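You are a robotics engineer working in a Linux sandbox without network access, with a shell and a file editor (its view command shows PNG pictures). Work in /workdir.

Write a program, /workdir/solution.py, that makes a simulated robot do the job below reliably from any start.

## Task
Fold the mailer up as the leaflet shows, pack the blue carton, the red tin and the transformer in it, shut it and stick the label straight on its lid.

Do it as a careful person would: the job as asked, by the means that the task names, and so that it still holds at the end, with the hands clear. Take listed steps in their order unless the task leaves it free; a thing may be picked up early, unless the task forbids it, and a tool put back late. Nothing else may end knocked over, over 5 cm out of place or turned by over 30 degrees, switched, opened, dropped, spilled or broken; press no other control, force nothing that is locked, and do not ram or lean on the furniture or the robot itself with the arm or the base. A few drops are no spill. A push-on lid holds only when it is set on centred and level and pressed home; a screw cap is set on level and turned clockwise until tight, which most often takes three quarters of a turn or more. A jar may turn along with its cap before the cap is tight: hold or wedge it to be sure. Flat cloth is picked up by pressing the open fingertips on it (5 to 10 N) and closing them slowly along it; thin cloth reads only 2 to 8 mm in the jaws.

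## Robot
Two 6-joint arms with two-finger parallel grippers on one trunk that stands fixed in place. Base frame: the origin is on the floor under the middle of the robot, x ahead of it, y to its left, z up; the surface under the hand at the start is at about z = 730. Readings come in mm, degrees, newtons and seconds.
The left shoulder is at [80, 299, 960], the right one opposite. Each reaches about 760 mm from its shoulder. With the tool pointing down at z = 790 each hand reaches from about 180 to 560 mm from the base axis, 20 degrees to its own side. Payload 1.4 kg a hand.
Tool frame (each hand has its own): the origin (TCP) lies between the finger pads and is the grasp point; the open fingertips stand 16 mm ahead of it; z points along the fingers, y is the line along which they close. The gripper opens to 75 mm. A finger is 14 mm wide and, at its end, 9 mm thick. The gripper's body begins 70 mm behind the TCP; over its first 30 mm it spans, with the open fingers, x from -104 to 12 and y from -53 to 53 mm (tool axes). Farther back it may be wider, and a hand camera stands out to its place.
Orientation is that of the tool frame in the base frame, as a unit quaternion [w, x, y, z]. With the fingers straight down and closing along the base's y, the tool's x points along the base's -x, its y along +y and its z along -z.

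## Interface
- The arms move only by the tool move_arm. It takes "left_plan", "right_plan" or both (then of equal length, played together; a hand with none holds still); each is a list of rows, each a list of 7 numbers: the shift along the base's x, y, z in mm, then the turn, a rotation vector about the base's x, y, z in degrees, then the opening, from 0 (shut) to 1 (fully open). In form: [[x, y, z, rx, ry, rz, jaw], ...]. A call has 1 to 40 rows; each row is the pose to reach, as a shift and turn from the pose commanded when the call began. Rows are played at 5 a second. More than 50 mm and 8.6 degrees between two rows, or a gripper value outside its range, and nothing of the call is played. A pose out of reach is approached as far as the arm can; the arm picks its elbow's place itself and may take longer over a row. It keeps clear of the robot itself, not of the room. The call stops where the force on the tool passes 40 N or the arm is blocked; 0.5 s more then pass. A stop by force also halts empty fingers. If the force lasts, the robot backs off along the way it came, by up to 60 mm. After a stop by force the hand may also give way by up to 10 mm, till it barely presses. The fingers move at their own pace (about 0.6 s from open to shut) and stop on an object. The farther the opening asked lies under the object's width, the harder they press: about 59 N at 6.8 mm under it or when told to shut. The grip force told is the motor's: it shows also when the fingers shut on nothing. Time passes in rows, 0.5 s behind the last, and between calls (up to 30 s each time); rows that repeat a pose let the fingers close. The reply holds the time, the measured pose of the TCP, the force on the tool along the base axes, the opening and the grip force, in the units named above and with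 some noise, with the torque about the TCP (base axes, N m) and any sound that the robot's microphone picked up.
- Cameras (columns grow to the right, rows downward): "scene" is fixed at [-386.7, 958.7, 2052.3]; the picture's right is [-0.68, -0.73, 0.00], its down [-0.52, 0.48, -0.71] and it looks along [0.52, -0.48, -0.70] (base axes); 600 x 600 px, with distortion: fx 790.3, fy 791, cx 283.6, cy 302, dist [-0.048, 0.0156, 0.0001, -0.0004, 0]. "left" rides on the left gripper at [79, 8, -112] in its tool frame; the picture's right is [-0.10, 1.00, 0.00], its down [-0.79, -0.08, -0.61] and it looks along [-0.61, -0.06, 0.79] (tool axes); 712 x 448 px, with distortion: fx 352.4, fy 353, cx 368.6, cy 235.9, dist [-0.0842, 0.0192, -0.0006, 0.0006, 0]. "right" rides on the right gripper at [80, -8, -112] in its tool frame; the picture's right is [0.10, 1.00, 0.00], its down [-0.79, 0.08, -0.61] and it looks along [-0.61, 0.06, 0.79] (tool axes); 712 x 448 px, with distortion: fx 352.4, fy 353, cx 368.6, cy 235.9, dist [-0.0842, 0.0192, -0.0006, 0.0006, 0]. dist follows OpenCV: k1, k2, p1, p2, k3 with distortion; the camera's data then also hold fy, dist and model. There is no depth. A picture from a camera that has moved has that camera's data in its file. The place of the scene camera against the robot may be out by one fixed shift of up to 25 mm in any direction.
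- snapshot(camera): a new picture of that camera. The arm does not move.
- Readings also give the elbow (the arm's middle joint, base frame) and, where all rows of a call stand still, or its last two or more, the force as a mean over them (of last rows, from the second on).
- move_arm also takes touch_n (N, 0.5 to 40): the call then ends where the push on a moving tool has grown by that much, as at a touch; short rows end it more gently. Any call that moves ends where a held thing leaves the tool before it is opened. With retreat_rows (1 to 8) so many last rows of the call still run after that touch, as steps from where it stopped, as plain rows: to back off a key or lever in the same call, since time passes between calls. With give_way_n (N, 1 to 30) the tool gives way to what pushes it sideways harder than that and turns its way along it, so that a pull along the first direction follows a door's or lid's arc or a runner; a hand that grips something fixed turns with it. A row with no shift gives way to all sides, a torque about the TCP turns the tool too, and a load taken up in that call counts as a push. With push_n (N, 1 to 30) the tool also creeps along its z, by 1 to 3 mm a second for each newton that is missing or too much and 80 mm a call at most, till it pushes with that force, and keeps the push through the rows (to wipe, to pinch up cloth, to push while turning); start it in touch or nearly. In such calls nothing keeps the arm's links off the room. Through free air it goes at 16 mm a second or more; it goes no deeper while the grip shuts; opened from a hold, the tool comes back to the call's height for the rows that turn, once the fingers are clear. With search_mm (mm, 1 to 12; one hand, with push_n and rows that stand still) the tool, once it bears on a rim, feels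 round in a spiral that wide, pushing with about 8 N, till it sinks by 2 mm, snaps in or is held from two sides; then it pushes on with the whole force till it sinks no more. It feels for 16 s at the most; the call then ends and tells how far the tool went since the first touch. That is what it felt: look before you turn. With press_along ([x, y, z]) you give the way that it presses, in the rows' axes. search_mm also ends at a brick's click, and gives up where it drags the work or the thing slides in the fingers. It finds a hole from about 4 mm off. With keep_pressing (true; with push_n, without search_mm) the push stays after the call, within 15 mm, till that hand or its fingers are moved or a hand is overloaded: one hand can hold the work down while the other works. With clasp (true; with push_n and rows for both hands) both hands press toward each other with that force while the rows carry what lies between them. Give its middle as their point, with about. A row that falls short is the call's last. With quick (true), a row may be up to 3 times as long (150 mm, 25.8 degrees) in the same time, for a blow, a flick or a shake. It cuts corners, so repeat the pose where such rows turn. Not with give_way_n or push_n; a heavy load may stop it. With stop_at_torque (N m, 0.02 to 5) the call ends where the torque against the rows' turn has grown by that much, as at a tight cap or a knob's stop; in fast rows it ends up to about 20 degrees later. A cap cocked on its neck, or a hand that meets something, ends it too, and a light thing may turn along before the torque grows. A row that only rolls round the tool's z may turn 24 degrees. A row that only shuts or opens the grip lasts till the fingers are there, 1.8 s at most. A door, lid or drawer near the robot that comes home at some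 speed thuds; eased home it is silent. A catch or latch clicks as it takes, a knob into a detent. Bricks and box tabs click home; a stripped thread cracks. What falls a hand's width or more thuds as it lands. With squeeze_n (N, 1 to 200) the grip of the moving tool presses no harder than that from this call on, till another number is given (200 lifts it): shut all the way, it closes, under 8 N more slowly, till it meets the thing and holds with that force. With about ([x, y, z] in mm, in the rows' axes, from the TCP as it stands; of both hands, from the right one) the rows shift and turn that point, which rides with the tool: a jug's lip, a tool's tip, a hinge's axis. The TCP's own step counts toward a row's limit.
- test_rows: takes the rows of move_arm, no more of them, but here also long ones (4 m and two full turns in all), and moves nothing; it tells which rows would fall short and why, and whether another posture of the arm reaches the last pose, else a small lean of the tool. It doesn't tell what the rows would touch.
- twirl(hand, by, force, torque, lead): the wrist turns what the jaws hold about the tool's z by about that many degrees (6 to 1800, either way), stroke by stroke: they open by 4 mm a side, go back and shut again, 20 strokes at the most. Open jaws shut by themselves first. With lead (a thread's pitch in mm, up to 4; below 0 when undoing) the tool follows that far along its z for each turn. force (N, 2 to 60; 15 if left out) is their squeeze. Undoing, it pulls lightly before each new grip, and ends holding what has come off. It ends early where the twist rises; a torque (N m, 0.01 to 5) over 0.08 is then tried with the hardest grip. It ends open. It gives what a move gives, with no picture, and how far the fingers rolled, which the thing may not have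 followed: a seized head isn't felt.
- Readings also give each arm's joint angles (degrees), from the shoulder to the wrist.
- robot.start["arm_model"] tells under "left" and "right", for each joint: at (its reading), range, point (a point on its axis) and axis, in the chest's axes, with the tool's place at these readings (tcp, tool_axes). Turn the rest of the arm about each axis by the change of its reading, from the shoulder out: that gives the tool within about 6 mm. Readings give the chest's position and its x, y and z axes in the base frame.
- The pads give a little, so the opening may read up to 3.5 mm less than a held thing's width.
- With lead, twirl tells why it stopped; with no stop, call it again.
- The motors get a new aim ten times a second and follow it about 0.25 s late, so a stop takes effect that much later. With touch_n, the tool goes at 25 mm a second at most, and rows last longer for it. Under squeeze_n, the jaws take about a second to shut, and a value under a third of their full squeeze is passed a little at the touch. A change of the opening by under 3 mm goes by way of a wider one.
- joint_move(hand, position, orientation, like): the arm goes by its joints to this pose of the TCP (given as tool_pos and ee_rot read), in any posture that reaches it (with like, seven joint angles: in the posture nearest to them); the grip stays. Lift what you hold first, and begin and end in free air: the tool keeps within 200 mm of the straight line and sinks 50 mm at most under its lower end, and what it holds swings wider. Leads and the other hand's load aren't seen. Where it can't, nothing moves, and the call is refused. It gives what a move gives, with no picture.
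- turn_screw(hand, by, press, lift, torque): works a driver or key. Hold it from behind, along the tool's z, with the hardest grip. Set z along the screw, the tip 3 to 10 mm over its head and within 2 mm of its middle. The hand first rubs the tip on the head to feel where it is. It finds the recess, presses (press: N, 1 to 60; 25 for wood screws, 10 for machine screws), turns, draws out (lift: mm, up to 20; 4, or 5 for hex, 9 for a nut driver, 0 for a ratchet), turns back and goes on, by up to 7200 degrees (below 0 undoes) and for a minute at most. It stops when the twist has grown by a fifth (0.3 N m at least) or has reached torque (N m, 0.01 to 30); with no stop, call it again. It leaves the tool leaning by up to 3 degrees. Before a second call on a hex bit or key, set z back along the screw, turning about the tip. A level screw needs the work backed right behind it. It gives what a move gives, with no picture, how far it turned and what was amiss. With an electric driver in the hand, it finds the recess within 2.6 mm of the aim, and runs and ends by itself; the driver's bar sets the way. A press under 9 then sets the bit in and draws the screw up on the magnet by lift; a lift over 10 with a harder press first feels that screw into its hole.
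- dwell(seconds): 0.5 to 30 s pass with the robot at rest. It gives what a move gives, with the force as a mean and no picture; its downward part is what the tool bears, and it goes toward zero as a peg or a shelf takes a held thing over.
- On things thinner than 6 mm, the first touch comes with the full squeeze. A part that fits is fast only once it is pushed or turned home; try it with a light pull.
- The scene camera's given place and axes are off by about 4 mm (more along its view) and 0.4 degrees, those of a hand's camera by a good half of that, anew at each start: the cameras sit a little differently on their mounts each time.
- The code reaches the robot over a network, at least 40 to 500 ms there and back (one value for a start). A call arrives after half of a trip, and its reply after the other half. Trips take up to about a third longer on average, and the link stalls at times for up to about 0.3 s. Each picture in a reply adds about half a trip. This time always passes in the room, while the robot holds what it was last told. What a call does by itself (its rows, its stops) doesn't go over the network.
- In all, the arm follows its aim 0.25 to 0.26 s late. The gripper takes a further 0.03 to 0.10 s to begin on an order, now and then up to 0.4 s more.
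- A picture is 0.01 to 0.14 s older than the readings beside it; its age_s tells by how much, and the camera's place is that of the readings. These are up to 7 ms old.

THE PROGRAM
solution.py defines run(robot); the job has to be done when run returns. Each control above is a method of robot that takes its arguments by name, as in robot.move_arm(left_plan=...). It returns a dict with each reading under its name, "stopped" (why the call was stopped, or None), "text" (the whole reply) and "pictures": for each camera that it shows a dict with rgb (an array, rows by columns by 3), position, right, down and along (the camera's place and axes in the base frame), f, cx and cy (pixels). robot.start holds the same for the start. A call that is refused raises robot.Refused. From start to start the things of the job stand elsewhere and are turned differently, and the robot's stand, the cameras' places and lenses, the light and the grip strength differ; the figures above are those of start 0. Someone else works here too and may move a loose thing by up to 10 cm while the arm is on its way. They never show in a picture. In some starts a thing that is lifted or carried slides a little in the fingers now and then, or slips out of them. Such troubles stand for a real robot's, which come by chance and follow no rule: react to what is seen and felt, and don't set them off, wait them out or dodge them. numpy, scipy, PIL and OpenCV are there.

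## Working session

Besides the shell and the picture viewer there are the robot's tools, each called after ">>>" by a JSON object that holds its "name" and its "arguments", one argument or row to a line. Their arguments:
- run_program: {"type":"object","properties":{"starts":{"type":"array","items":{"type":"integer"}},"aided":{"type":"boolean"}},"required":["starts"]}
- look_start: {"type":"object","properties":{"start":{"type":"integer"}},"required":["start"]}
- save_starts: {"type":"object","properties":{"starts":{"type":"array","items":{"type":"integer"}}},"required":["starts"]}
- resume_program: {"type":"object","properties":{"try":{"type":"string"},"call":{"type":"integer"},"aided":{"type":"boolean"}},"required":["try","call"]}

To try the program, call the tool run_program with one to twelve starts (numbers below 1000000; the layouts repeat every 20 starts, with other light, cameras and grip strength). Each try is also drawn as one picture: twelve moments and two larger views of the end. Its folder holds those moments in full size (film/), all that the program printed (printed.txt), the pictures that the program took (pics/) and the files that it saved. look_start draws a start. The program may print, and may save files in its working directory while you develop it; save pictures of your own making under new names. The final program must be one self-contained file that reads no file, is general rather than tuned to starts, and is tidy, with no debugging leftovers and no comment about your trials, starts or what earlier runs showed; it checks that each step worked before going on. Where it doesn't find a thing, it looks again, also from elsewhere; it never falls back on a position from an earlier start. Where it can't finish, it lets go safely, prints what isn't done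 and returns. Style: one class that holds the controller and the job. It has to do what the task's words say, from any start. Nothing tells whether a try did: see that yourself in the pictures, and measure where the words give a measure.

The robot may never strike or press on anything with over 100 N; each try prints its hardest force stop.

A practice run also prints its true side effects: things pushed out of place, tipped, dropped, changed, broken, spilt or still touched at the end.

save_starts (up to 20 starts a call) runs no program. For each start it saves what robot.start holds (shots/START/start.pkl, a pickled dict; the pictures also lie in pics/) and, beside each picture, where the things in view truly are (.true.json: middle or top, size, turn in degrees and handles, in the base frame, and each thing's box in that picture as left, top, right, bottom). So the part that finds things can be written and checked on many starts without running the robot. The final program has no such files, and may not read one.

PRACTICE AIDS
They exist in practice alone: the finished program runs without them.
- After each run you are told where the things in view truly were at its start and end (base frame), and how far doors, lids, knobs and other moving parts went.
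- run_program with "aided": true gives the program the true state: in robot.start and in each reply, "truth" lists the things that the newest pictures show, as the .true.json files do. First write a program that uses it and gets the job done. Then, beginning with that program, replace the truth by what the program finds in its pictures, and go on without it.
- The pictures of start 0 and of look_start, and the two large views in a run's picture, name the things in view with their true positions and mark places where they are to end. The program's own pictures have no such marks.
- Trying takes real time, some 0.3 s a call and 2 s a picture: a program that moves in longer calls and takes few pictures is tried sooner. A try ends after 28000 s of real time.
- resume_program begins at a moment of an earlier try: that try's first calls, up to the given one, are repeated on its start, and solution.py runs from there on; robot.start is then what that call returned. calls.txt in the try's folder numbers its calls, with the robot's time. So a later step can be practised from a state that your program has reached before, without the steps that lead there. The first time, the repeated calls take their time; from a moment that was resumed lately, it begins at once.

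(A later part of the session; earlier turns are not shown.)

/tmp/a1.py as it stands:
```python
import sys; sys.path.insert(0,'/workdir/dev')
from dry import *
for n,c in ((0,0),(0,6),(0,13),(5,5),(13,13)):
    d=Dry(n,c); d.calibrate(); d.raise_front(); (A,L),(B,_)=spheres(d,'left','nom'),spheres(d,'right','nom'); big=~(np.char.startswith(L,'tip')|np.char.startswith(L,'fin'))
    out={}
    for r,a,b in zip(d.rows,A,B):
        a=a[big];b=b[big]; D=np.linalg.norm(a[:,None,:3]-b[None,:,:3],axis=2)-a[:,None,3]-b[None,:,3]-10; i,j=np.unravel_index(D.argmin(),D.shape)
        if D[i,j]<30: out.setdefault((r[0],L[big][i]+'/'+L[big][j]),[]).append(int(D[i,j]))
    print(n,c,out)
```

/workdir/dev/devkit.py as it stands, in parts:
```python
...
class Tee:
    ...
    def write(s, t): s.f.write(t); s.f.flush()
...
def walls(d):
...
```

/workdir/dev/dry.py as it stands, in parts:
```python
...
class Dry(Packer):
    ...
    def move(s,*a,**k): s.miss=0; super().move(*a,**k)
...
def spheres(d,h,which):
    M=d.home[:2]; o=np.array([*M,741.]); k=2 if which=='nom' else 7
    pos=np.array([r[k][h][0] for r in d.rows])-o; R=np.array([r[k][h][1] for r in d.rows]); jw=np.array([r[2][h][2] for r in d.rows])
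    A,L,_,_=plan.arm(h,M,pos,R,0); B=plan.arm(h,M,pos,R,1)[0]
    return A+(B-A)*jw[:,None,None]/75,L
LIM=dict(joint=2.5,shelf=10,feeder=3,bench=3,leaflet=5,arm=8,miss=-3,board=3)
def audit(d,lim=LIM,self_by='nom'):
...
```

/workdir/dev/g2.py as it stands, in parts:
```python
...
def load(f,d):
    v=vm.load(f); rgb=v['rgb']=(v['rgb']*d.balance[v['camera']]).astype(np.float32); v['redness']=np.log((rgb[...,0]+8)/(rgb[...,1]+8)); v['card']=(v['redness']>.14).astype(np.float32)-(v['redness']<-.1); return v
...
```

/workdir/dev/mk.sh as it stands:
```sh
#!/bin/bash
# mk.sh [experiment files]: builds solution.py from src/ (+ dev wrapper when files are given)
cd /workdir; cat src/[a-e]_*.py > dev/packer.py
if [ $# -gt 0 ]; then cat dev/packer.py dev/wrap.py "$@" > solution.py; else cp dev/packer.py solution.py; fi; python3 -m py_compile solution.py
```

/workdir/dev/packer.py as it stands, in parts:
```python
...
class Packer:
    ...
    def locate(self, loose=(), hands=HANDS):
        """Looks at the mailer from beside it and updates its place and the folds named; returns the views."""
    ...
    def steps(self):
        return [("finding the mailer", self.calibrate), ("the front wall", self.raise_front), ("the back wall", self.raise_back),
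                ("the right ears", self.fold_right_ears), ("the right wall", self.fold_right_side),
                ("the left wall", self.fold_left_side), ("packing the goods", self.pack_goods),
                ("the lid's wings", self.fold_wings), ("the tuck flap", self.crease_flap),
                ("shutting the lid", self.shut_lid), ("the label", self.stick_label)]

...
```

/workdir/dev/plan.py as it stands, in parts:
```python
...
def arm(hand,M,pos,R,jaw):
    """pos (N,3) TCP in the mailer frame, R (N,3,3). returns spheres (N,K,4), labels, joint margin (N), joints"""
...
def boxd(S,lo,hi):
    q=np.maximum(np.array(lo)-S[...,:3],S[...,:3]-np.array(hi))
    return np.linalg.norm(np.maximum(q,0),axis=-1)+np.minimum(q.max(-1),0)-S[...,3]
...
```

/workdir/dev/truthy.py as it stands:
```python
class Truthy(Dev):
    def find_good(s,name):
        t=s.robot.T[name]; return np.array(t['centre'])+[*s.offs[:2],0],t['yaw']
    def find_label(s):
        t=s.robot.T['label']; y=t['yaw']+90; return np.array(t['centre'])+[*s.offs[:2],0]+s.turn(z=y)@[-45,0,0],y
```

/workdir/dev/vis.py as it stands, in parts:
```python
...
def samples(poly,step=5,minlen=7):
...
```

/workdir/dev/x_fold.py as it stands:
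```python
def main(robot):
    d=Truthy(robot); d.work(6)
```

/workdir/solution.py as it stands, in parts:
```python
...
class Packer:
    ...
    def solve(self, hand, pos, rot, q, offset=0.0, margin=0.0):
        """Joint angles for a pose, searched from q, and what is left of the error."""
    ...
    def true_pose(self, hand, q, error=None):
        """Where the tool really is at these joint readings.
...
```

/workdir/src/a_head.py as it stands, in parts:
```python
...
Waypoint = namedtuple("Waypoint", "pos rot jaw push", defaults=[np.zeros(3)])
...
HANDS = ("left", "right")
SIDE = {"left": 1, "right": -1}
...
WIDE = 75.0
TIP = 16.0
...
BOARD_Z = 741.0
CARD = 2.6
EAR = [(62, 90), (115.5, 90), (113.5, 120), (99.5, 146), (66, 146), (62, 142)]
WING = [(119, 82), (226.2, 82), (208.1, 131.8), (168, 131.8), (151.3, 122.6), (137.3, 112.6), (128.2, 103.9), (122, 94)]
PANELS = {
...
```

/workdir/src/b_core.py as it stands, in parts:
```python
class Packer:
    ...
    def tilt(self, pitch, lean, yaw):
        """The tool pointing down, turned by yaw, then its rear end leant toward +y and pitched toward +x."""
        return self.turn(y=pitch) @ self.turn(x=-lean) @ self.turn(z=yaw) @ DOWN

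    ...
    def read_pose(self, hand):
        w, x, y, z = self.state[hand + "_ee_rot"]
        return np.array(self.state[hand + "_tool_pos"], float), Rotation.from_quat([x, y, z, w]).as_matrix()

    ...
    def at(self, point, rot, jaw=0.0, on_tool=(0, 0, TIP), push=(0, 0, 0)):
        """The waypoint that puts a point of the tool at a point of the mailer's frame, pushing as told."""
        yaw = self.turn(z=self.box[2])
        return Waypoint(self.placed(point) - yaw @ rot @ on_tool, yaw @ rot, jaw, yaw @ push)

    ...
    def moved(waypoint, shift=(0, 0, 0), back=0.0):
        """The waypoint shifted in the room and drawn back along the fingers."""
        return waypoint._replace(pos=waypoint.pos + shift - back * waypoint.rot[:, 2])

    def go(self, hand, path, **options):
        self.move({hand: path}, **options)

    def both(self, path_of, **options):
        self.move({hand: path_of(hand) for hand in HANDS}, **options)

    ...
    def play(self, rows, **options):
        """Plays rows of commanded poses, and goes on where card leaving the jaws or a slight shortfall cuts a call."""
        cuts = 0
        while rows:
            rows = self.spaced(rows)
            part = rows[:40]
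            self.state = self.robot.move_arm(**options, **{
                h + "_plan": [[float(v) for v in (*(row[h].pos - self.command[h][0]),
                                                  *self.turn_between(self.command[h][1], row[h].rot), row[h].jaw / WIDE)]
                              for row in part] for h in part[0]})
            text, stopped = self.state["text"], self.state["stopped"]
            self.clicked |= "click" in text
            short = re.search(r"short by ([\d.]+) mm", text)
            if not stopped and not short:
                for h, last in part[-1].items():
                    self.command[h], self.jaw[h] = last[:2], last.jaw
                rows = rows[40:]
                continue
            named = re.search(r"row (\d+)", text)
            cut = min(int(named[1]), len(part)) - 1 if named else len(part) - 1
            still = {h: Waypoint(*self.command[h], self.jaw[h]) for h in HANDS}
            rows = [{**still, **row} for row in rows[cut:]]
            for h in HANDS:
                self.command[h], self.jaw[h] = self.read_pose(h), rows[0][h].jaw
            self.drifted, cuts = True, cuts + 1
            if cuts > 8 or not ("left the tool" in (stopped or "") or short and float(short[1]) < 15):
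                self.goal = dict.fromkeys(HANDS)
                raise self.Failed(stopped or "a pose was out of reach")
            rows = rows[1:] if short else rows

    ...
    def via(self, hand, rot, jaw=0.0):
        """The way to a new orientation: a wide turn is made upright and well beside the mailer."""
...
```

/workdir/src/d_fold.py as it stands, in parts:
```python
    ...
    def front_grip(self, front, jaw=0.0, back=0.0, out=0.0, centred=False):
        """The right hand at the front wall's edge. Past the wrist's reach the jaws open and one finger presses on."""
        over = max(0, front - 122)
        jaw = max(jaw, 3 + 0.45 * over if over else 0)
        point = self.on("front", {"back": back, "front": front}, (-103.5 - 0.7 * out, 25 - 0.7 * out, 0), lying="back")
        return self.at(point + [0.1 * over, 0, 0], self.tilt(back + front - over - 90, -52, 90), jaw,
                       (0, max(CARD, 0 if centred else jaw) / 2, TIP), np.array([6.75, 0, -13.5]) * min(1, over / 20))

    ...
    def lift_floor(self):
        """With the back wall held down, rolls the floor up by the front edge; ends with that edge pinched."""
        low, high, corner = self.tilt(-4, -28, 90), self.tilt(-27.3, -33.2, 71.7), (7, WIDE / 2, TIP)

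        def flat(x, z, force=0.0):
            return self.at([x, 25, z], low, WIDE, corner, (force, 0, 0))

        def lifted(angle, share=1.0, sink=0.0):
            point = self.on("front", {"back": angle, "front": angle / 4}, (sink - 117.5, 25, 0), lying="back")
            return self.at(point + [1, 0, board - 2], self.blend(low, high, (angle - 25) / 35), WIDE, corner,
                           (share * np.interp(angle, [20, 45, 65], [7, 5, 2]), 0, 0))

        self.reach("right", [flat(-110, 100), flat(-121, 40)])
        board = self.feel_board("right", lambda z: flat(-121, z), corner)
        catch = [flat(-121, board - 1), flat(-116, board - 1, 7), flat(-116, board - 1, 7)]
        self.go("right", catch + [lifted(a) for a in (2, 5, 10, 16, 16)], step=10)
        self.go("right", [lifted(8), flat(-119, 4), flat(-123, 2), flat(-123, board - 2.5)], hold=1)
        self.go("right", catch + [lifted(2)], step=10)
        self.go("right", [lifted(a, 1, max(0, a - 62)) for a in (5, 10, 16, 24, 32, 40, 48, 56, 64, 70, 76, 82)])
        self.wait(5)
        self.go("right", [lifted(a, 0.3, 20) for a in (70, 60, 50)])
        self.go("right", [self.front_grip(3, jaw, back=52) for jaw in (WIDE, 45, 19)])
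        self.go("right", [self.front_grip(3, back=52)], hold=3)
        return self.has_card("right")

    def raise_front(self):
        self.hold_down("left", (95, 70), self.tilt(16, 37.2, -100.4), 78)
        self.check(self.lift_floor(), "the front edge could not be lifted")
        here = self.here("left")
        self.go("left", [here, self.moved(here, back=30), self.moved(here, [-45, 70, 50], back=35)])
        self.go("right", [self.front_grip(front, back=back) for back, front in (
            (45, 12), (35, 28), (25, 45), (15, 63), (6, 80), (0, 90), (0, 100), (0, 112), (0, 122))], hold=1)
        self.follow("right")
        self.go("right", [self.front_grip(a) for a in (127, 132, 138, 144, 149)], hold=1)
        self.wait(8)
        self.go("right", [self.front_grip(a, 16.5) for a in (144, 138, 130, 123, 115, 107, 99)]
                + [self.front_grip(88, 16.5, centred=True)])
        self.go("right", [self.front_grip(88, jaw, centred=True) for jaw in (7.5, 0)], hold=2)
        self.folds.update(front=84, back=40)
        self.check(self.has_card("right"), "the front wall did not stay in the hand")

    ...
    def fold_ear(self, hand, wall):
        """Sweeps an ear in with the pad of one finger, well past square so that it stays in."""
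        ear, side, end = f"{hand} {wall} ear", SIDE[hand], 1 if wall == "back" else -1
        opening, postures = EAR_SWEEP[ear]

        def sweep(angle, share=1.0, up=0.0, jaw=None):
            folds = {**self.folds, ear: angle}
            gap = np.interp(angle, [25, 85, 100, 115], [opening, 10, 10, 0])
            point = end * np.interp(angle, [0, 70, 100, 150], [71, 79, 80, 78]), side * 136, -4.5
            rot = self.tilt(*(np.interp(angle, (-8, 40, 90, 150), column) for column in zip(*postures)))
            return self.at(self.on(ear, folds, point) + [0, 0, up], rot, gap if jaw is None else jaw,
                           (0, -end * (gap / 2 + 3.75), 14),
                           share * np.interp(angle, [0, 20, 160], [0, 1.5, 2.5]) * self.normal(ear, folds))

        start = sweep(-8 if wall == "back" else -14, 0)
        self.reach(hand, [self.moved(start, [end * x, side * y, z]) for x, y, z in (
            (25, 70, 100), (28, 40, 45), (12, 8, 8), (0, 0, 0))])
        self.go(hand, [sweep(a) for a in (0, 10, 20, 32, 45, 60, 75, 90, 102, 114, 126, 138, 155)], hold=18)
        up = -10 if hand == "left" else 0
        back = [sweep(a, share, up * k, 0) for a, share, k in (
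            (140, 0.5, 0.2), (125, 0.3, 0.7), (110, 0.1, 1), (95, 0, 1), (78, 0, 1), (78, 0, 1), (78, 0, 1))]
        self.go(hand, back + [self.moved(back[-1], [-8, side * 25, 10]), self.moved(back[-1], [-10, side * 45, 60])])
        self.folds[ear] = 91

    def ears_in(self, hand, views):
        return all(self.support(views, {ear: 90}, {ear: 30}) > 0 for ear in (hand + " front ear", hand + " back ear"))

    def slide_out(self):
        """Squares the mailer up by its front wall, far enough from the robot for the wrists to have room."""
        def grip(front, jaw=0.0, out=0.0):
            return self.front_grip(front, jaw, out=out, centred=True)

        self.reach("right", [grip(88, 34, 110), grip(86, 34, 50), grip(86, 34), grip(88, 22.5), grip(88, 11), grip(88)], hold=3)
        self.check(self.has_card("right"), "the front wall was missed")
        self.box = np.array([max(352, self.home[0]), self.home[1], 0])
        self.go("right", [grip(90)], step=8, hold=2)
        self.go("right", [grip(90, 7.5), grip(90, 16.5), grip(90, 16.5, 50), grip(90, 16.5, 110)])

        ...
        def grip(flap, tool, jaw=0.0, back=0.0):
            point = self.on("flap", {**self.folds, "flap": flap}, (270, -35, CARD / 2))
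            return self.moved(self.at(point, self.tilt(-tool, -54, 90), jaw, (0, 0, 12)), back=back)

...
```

```bash
cd /workdir; python3 - <<'E'
p='src/b_core.py'; s=open(p).read()
old=s[s.index('            still = {h: Waypoint(*self.command[h], self.jaw[h]) for h in HANDS}'):s.index('            self.drifted, cuts = True, cuts + 1')]
new='''            for h, last in part[cut].items():
                self.command[h], self.jaw[h] = last[:2], last.jaw
            reset = [h for h in HANDS if stopped or f"{h} hand out of reach" in text]
            rows = [{**{h: Waypoint(*self.command[h], self.jaw[h]) for h in reset}, **row} for row in rows[cut:]]
            self.command.update({h: self.read_pose(h) for h in reset})
'''
s=s.replace(old,new); open(p,'w').write(s)
p='src/d_fold.py'; s=open(p).read()
s=s.replace("low, high, corner = self.tilt(-4, -28, 90), self.tilt(-27.3, -33.2, 71.7), (7, WIDE / 2, TIP)","low, high, corner = self.tilt(-4, -34, 90), self.tilt(-27.3, -36, 71.7), (7, WIDE / 2, TIP)")
s=s.replace("return self.at([x, 25, z], low","return self.at([x, 20, z], low").replace("(sink - 117.5, 25, 0)","(sink - 117.5, 20, 0)").replace('[flat(-110, 100), flat(-121, 40)]','[flat(-110, 70), flat(-121, 30)]')
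s=s.replace('''    def raise_front(self):
''','''    def make_room(self):
        """Pushes a blank that lies close to the robot outward, by the near edges of its inner walls."""
        way = min(NEAREST - self.box[0], 28)

        def tip(hand, x, z):
            return self.at([x, SIDE[hand] * 178, z], self.tilt(3, 8 * SIDE[hand], -90 * SIDE[hand]), 0, (0, -7.5 * SIDE[hand], TIP))

        if way > 4:
            self.move({h: self.via(h, tip(h, 0, 0).rot) + [tip(h, -64, 90), tip(h, -64, 20)] for h in HANDS})
            self.both(lambda h: [tip(h, -64, 5), tip(h, -64, -1.5)], step=5, hold=1)
            self.both(lambda h: [tip(h, way - 52, -1.5), tip(h, way - 56, 2), tip(h, way - 62, 30)], step=8)
            self.box[0] += way
            self.locate()

    def raise_front(self):
        self.make_room()
''')
open(p,'w').write(s)
p='src/a_head.py'; s=open(p).read()
s=s.replace("CARD = 2.6\n","CARD = 2.6\nNEAREST = 338.0\n"); open(p,'w').write(s)
E
dev/mk.sh dev/truthy.py dev/x_fold.py; sed -i 's/for n,c in ((0,0),(0,6),(0,13),(5,5),(13,13))/for n,c in ((0,0),(0,13),(0,18),(5,5),(5,13))/' /tmp/a1.py; python3 /tmp/a1.py;  LIM="shelf=18,arm=12,board=10" K=0:6 python3 dev/dry.py 0 5 6 9 3 13 18 2 11 0c6 0c13 0c18 6c5 18c6 5c6
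```

```text
0 0 {}
0 13 {('lift_floor:18', 'fore/body'): [28, 27, 24]}
0 18 {}
5 5 {}
5 13 {}
sim time 337
crease_side:12 l joint 5 0c13:2
feel_board:0 r shelf fin+ 2:13 5c6:17
fold_ear:15 l joint 3 0:2 0c6:2 18c6:2 5c6:2 | 5 0c13:2
fold_ear:15 l miss  0:-11 0c6:-14 18c6:-12
fold_ear:15 r feeder body 5:-11 6:1 9:2 11:-2 6c5:-13
fold_ear:15 r joint 3 3:1 18c6:1
fold_ear:15 r miss  3:-3 18c6:-10
fold_ear:17 l arm cam/motor 0:9 | cam/body 5:-6 9:5 3:10 13:-11 18:-8 2:7 11:11 0c13:-9 0c18:-5 6c5:-6
fold_ear:17 r arm body/body 0:3 6c5:-10 | body/fin+ 5:-9 9:4 18:-8 2:5 0c13:-17 0c18:-5 | body/fin- 3:2 13:-19 11:3
fold_ear:21 l arm cam/body 5:1 13:-4 18:-3 0c13:-3 0c18:-1 6c5:2
fold_ear:21 r arm body/fin+ 0:9 5:-3 9:10 13:-10 18:1 0c13:-8 0c18:3 6c5:-4 | body/body 3:9 | body/fin- 11:11
hold_down:8 l joint 3 0c6:2 18c6:2
hold_down:8 l miss  18c6:-4
latch_side:16 l shelf cam 6:18 5c6:18
latch_side:16 r shelf cam 2:14
lift_floor:12 r shelf fin+ 2:13 5c6:17
lift_floor:15 r shelf fin+ 2:13 5c6:17
lift_floor:16 r shelf fin+ 6:17 2:11 5c6:15
lift_floor:17 r shelf fin+ 2:13 5c6:17
lift_floor:18 r arm body/tip+ 0:10 5:12 9:10 3:8 13:7 11:7 0c13:10 6c5:7
locate:4 l joint 5 0c13:1 0c18:1
locate:4 l miss  0c13:-11 0c18:-7
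locate:4 r miss  0c13:-11 0c18:-7
raise_back:13 l bench motor 5:3
raise_back:2 l joint 3 0:2 0c6:2 18c6:2 | 5 0c13:2 0c18:2
raise_back:2 l miss  0:-8 0c6:-11 0c13:-6 18c6:-6
raise_front:5 l joint 3 0:2 0c6:2 | 5 0c13:2 0c18:2
raise_front:5 l miss  0:-3 0c6:-7 0c13:-13 0c18:-10
raise_side:4 r arm body/tip+ 18:10 0c18:8
seat_side:7 l joint 5 0c13:2
square_walls:10 l joint 3 0:2 0c6:2
square_walls:10 l miss  0c6:-4
square_walls:7 l arm body/tip+ 18:10 0c18:8
```

```bash
cd /workdir; cat > /tmp/a2.py <<'E'
import sys; sys.path.insert(0,'/workdir/dev')
from dry import *
d=Dry(9,9); D=pickle.load(open('/workdir/runs/016_start9/samples.pkl','rb'))
M=np.array([0.,0]); o=np.array([0,0,741.])
def sp(h,pose,true):
    q=d.solve(h,*pose,d.model[h]['at'])[0]; p,R=d.true_pose(h,q) if true else pose
    A,L,_,_=plan.arm(h,M,(np.array(p)-o)[None],np.array(R)[None],J); return A[0],L
two=[x for x in D if 'right' in x and('every' in x['text'] or 'other arm' in x['text'])]; ok=np.array(['every' in x['text'] for x in two])
one=[x for x in D if 'right' not in x and('every' in x['text'] or ("robot's body" in x['text'] and 'no clear' in x['text']))]; ok1=np.array(['every' in x['text'] for x in one])
print(two[0].keys(),len(two),len(one))
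for J in(0,1):
  for true in(0,1):
    v=[]
    for x in two:
        a,L=sp('left',x['left'],true); b,_=sp('right',x['right'],true); v.append((np.linalg.norm(a[:,None,:3]-b[None,:,:3],axis=2)-a[:,None,3]-b[None,:,3]).min()-10)
    v=np.array(v); print(J,true,'arm',min((int(((v>t)!=ok).sum()),t) for t in range(-20,30)),end=' ')
    S=np.array([sp('left',x['left'],true)[0] for x in one])
    print('shelf',min((int(((plan.boxd(S,[-500,-900,z0],[x1,900,z1]).min(1)>m)!=ok1).sum()),x1,z0,z1,m) for x1 in range(130,180,4) for z0 in range(40,100,10) for z1 in range(110,160,10) for m in (0,10,20,30)))
E
python3 /tmp/a2.py; grep -n "sample\|test_rows" runs/016_start9/solution.py | tail; tail -32 runs/016_start9/solution.py | head -32
```

```text
dict_keys(['left', 'right', 'text']) 669 500
0 0 arm (78, -12) shelf (12, 162, 40, 120, 0)
0 1 arm (75, -12) shelf (20, 166, 40, 120, 0)
1 0 arm (81, -15) shelf (20, 138, 60, 110, 10)
1 1 arm (85, -19) shelf (19, 138, 40, 110, 10)
242:    def sample(image, pixels):
249:        return self.sample(image, self.project(view, np.stack([x, y, np.full(x.shape, z)], -1)))
302:        red, warm = (sum(self.sample(view[key], grid + k * along[:, None]) for k in (-1, 0, 1)) / 3
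343:            patch = self.sample(colour, np.stack([u, v], -1))
490:        r=robot.test_rows(left_plan=[row('left',p,R)])
497:        r=robot.test_rows(left_plan=[row('left',p,R)],right_plan=[row('right',p2,R2)])
501:    pickle.dump(out,open('samples.pkl','wb'))

c=lambda a:np.cos(np.radians(a)); s=lambda a:np.sin(np.radians(a))
def W(d,p,R,jaw=0.,local=(0,0,16)):
    R=d.turn(z=d.box[2])@R
    return d.placed(p)-R@np.array(local,float),R,jaw
import time
def main(robot):
    d = Dev(robot)
    T=d.turn; rng=np.random.default_rng(0)
    def row(h,p,R): return [float(v) for v in (*(p-d.command[h][0]),*d.turn_between(d.command[h][1],R),d.jaw[h])]
    d.move(right=[(np.array([330,-330,1000.]),DOWN,0.)],left=[(np.array([330,250,1000.]),DOWN,0.)])
    out=[];t0=time.time()
    def rand(h,lo,hi):
        while 1:
            tilt=rng.uniform(0,60); az=rng.uniform(0,360)
            R=T(x=tilt*c(az),y=tilt*s(az))@T(z=rng.uniform(-130,130))@DOWN
            p=rng.uniform(lo,hi)
            if d.reaches(h,p,R): return p,R
    for k in range(500):
        p,R=rand('left',[170,-50,760],[300,300,860])
        r=robot.test_rows(left_plan=[row('left',p,R)])
        out.append(dict(left=(p,R),text=r['text']))
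        if k<4: print(r)
    print(time.time()-t0)
    d.move(right=[(np.array([330,-200,1000.]),DOWN,0.)])
    for k in range(700):
        p,R=rand('left',[280,30,760],[450,250,860]); p2,R2=rand('right',p-[100,220,30],p+[100,-50,30])
        r=robot.test_rows(left_plan=[row('left',p,R)],right_plan=[row('right',p2,R2)])
        out.append(dict(left=(p,R),right=(p2,R2),text=r['text']))
        if k<4: print(r)
    print(time.time()-t0)
    pickle.dump(out,open('samples.pkl','wb'))
```

```bash
cd /workdir; python3 - <<'E'
p='src/d_fold.py'; s=open(p).read()
s=s.replace("(25, 70, 100), (28, 40, 45), (12, 8, 8), (0, 0, 0))])","(5, 42, 95), (10, 30, 35), (10, 8, 8), (0, 0, 0))])")
s=s.replace("{ear: 90}, {ear: 30}) > 0","{ear: 90}, {ear: 5}) > -0.05")
open(p,'w').write(s)
p='src/a_head.py'; s=open(p).read()
s=s.replace("NEAREST = 338.0","NEAREST = 340.0"); open(p,'w').write(s)
E
dev/mk.sh dev/truthy.py dev/x_fold.py; LIM="shelf=15,arm=-20,board=10,joint=0" K=0:6 python3 dev/dry.py 0 5 6 9 3 13 18 2 11 0c6 6c5 18c6
```

```text
sim time 336
feel_board:0 r shelf fin+ 2:15
fold_ear:15 r feeder body 5:-11 6:1 9:2 11:-2 6c5:-11
hold_down:8 l miss  18c6:-4
latch_side:16 r shelf cam 2:14
lift_floor:15 r shelf fin+ 2:15
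lift_floor:16 r shelf fin+ 2:13
lift_floor:17 r shelf fin+ 2:15
raise_back:13 l bench motor 5:3
raise_back:2 l miss  0:-8 0c6:-11 18c6:-6
raise_front:5 l miss  0:-3 0c6:-7
square_walls:10 l miss  0c6:-4
```

```bash
cd /workdir; cat > dev/rows.py <<'E'
"""rows.py start[cCAL] K tag hand what: per-row clearance"""
import sys; sys.path.insert(0,'/workdir/dev')
from dry import *
a=sys.argv[1]; n,c=map(int,a.split('c')) if 'c' in a else (int(a),int(a)); d=Dry(n,c)
for name,st in d.steps()[:int(sys.argv[2])]: st()
rows=d.rows; h=sys.argv[4]
for r in rows:
    if r[0]==sys.argv[3] and h in r[1]:
        d.rows=[r]; b=audit(d,{k:30 for k in LIM}); p,R=r[7][h]
        print(p+16*R[:,2]-[*d.home[:2],741],R[:,2],{k[2]:(int(v[0]),v[1]) for k,v in b.items() if k[1]==h and k[2] in sys.argv[5].split(',')})
E
python3 dev/rows.py 5 4 fold_ear:15 right feeder | tail -14
```

```text
[  17.3 -222.1  164.3] [-0.   0.4 -0.9] {}
[  25.6 -214.2  158.8] [-0.1  0.5 -0.9] {}
[  34.  -206.3  153.3] [-0.1  0.6 -0.8] {}
[  42.5 -198.4  148. ] [-0.1  0.6 -0.7] {}
[  51.1 -190.6  142.8] [-0.2  0.7 -0.7] {}
[  59.9 -182.8  137.7] [-0.2  0.8 -0.6] {}
[  68.8 -175.1  132.7] [-0.2  0.8 -0.5] {}
[  77.8 -167.5  127.7] [-0.2  0.9 -0.5] {}
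[  80.3 -161.5   97.6] [-0.2  0.9 -0.5] {}
[  82.8 -155.5   67.6] [-0.2  0.9 -0.5] {}
[  82.8 -133.5   40.7] [-0.2  0.9 -0.5] {}
[  72.8 -125.5   32.6] [-0.2  0.9 -0.5] {}
```

```bash
cd /workdir; python3 dev/rows.py 5 6 fold_ear:15 right feeder | grep -n feeder;  python3 dev/rows.py 5 4 fold_ear:15 right feeder | head -12
```

```text
[  17.3 -222.1  164.3] [-0.   0.4 -0.9] {}
[  25.6 -214.2  158.8] [-0.1  0.5 -0.9] {}
[  34.  -206.3  153.3] [-0.1  0.6 -0.8] {}
[  42.5 -198.4  148. ] [-0.1  0.6 -0.7] {}
[  51.1 -190.6  142.8] [-0.2  0.7 -0.7] {}
[  59.9 -182.8  137.7] [-0.2  0.8 -0.6] {}
[  68.8 -175.1  132.7] [-0.2  0.8 -0.5] {}
[  77.8 -167.5  127.7] [-0.2  0.9 -0.5] {}
[  80.3 -161.5   97.6] [-0.2  0.9 -0.5] {}
[  82.8 -155.5   67.6] [-0.2  0.9 -0.5] {}
[  82.8 -133.5   40.7] [-0.2  0.9 -0.5] {}
[  72.8 -125.5   32.6] [-0.2  0.9 -0.5] {}
```

```bash
cd /workdir; sed -i "s/k\[1\]==h and k\[2\] in/k[1]==h and k[2] in/" dev/rows.py; cat > /tmp/a3.py <<'E'
import sys; sys.path.insert(0,'/workdir/dev')
from dry import *
d=Dry(5,5)
for name,st in d.steps()[:6]: st()
s_,L=spheres(d,'right','true'); D=plan.boxd(s_,[146,-335,0],[266,-215,75])
for r,x,s in zip(d.rows,D,s_):
    if x.min()<25: print(r[0],r[1],x.min().round(),L[x.argmin()],s[x.argmin()],r[7]['right'][0]-[*d.home[:2],741])
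E
python3 /tmp/a3.py
```

```text
fold_ear:15 ['right'] 21.0 fin- [ 125.2 -215.3   96.9    9.5] [  83.1 -175.4  105.2]
fold_ear:15 ['right'] -2.0 fin- [ 143.7 -212.8   84.3   11.5] [  85.6 -169.4   75.2]
fold_ear:15 ['right'] -11.0 body [ 141.9 -215.1   72.8   15. ] [  85.6 -147.4   48.2]
fold_ear:15 ['right'] 1.0 body [ 131.9 -207.1   64.8   15. ] [  75.6 -139.4   40.2]
fold_ear:17 ['right'] 4.0 body [ 134.2 -200.2   79.3   15. ] [  68.5 -140.3   41. ]
fold_ear:17 ['right'] 14.0 body [ 123.  -200.8   84.3   15. ] [  59.8 -140.1   43.2]
fold_ear:17 ['right'] 25.0 body [ 111.9 -200.    89.1   15. ] [  51.2 -138.5   45.3]
```

```bash
cd /workdir; python3 - <<'E'
p='src/d_fold.py'; s=open(p).read()
s=s.replace('''        self.go("right", [self.front_grip(front, back=back) for back, front in (
            (45, 12), (35, 28), (25, 45), (15, 63), (6, 80), (0, 90), (0, 100), (0, 112), (0, 122))], hold=1)
''','''        path = [self.front_grip(front, back=back) for back, front in ((45, 12), (35, 28), (25, 45), (15, 63), (6, 80), (0, 90))]
        self.box[0] = min(self.box[0], self.home[0] + 4)
        self.go("right", path + [self.front_grip(a) for a in (92, 100, 112, 122)], hold=1)
''')
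s=s.replace('self.go("right", [grip(90)], step=8, hold=2)','self.go("right", [self.moved(grip(90), [0, 0, 3])], step=8, hold=2)')
open(p,'w').write(s)
E
rm dev/rows.py; dev/mk.sh dev/truthy.py dev/x_fold.py; LIM="shelf=13,arm=-20,board=10,joint=0" K=0:6 python3 dev/dry.py 5 6 9 6c5
```

```text
sim time 342
raise_back:13 l bench motor 5:1
```

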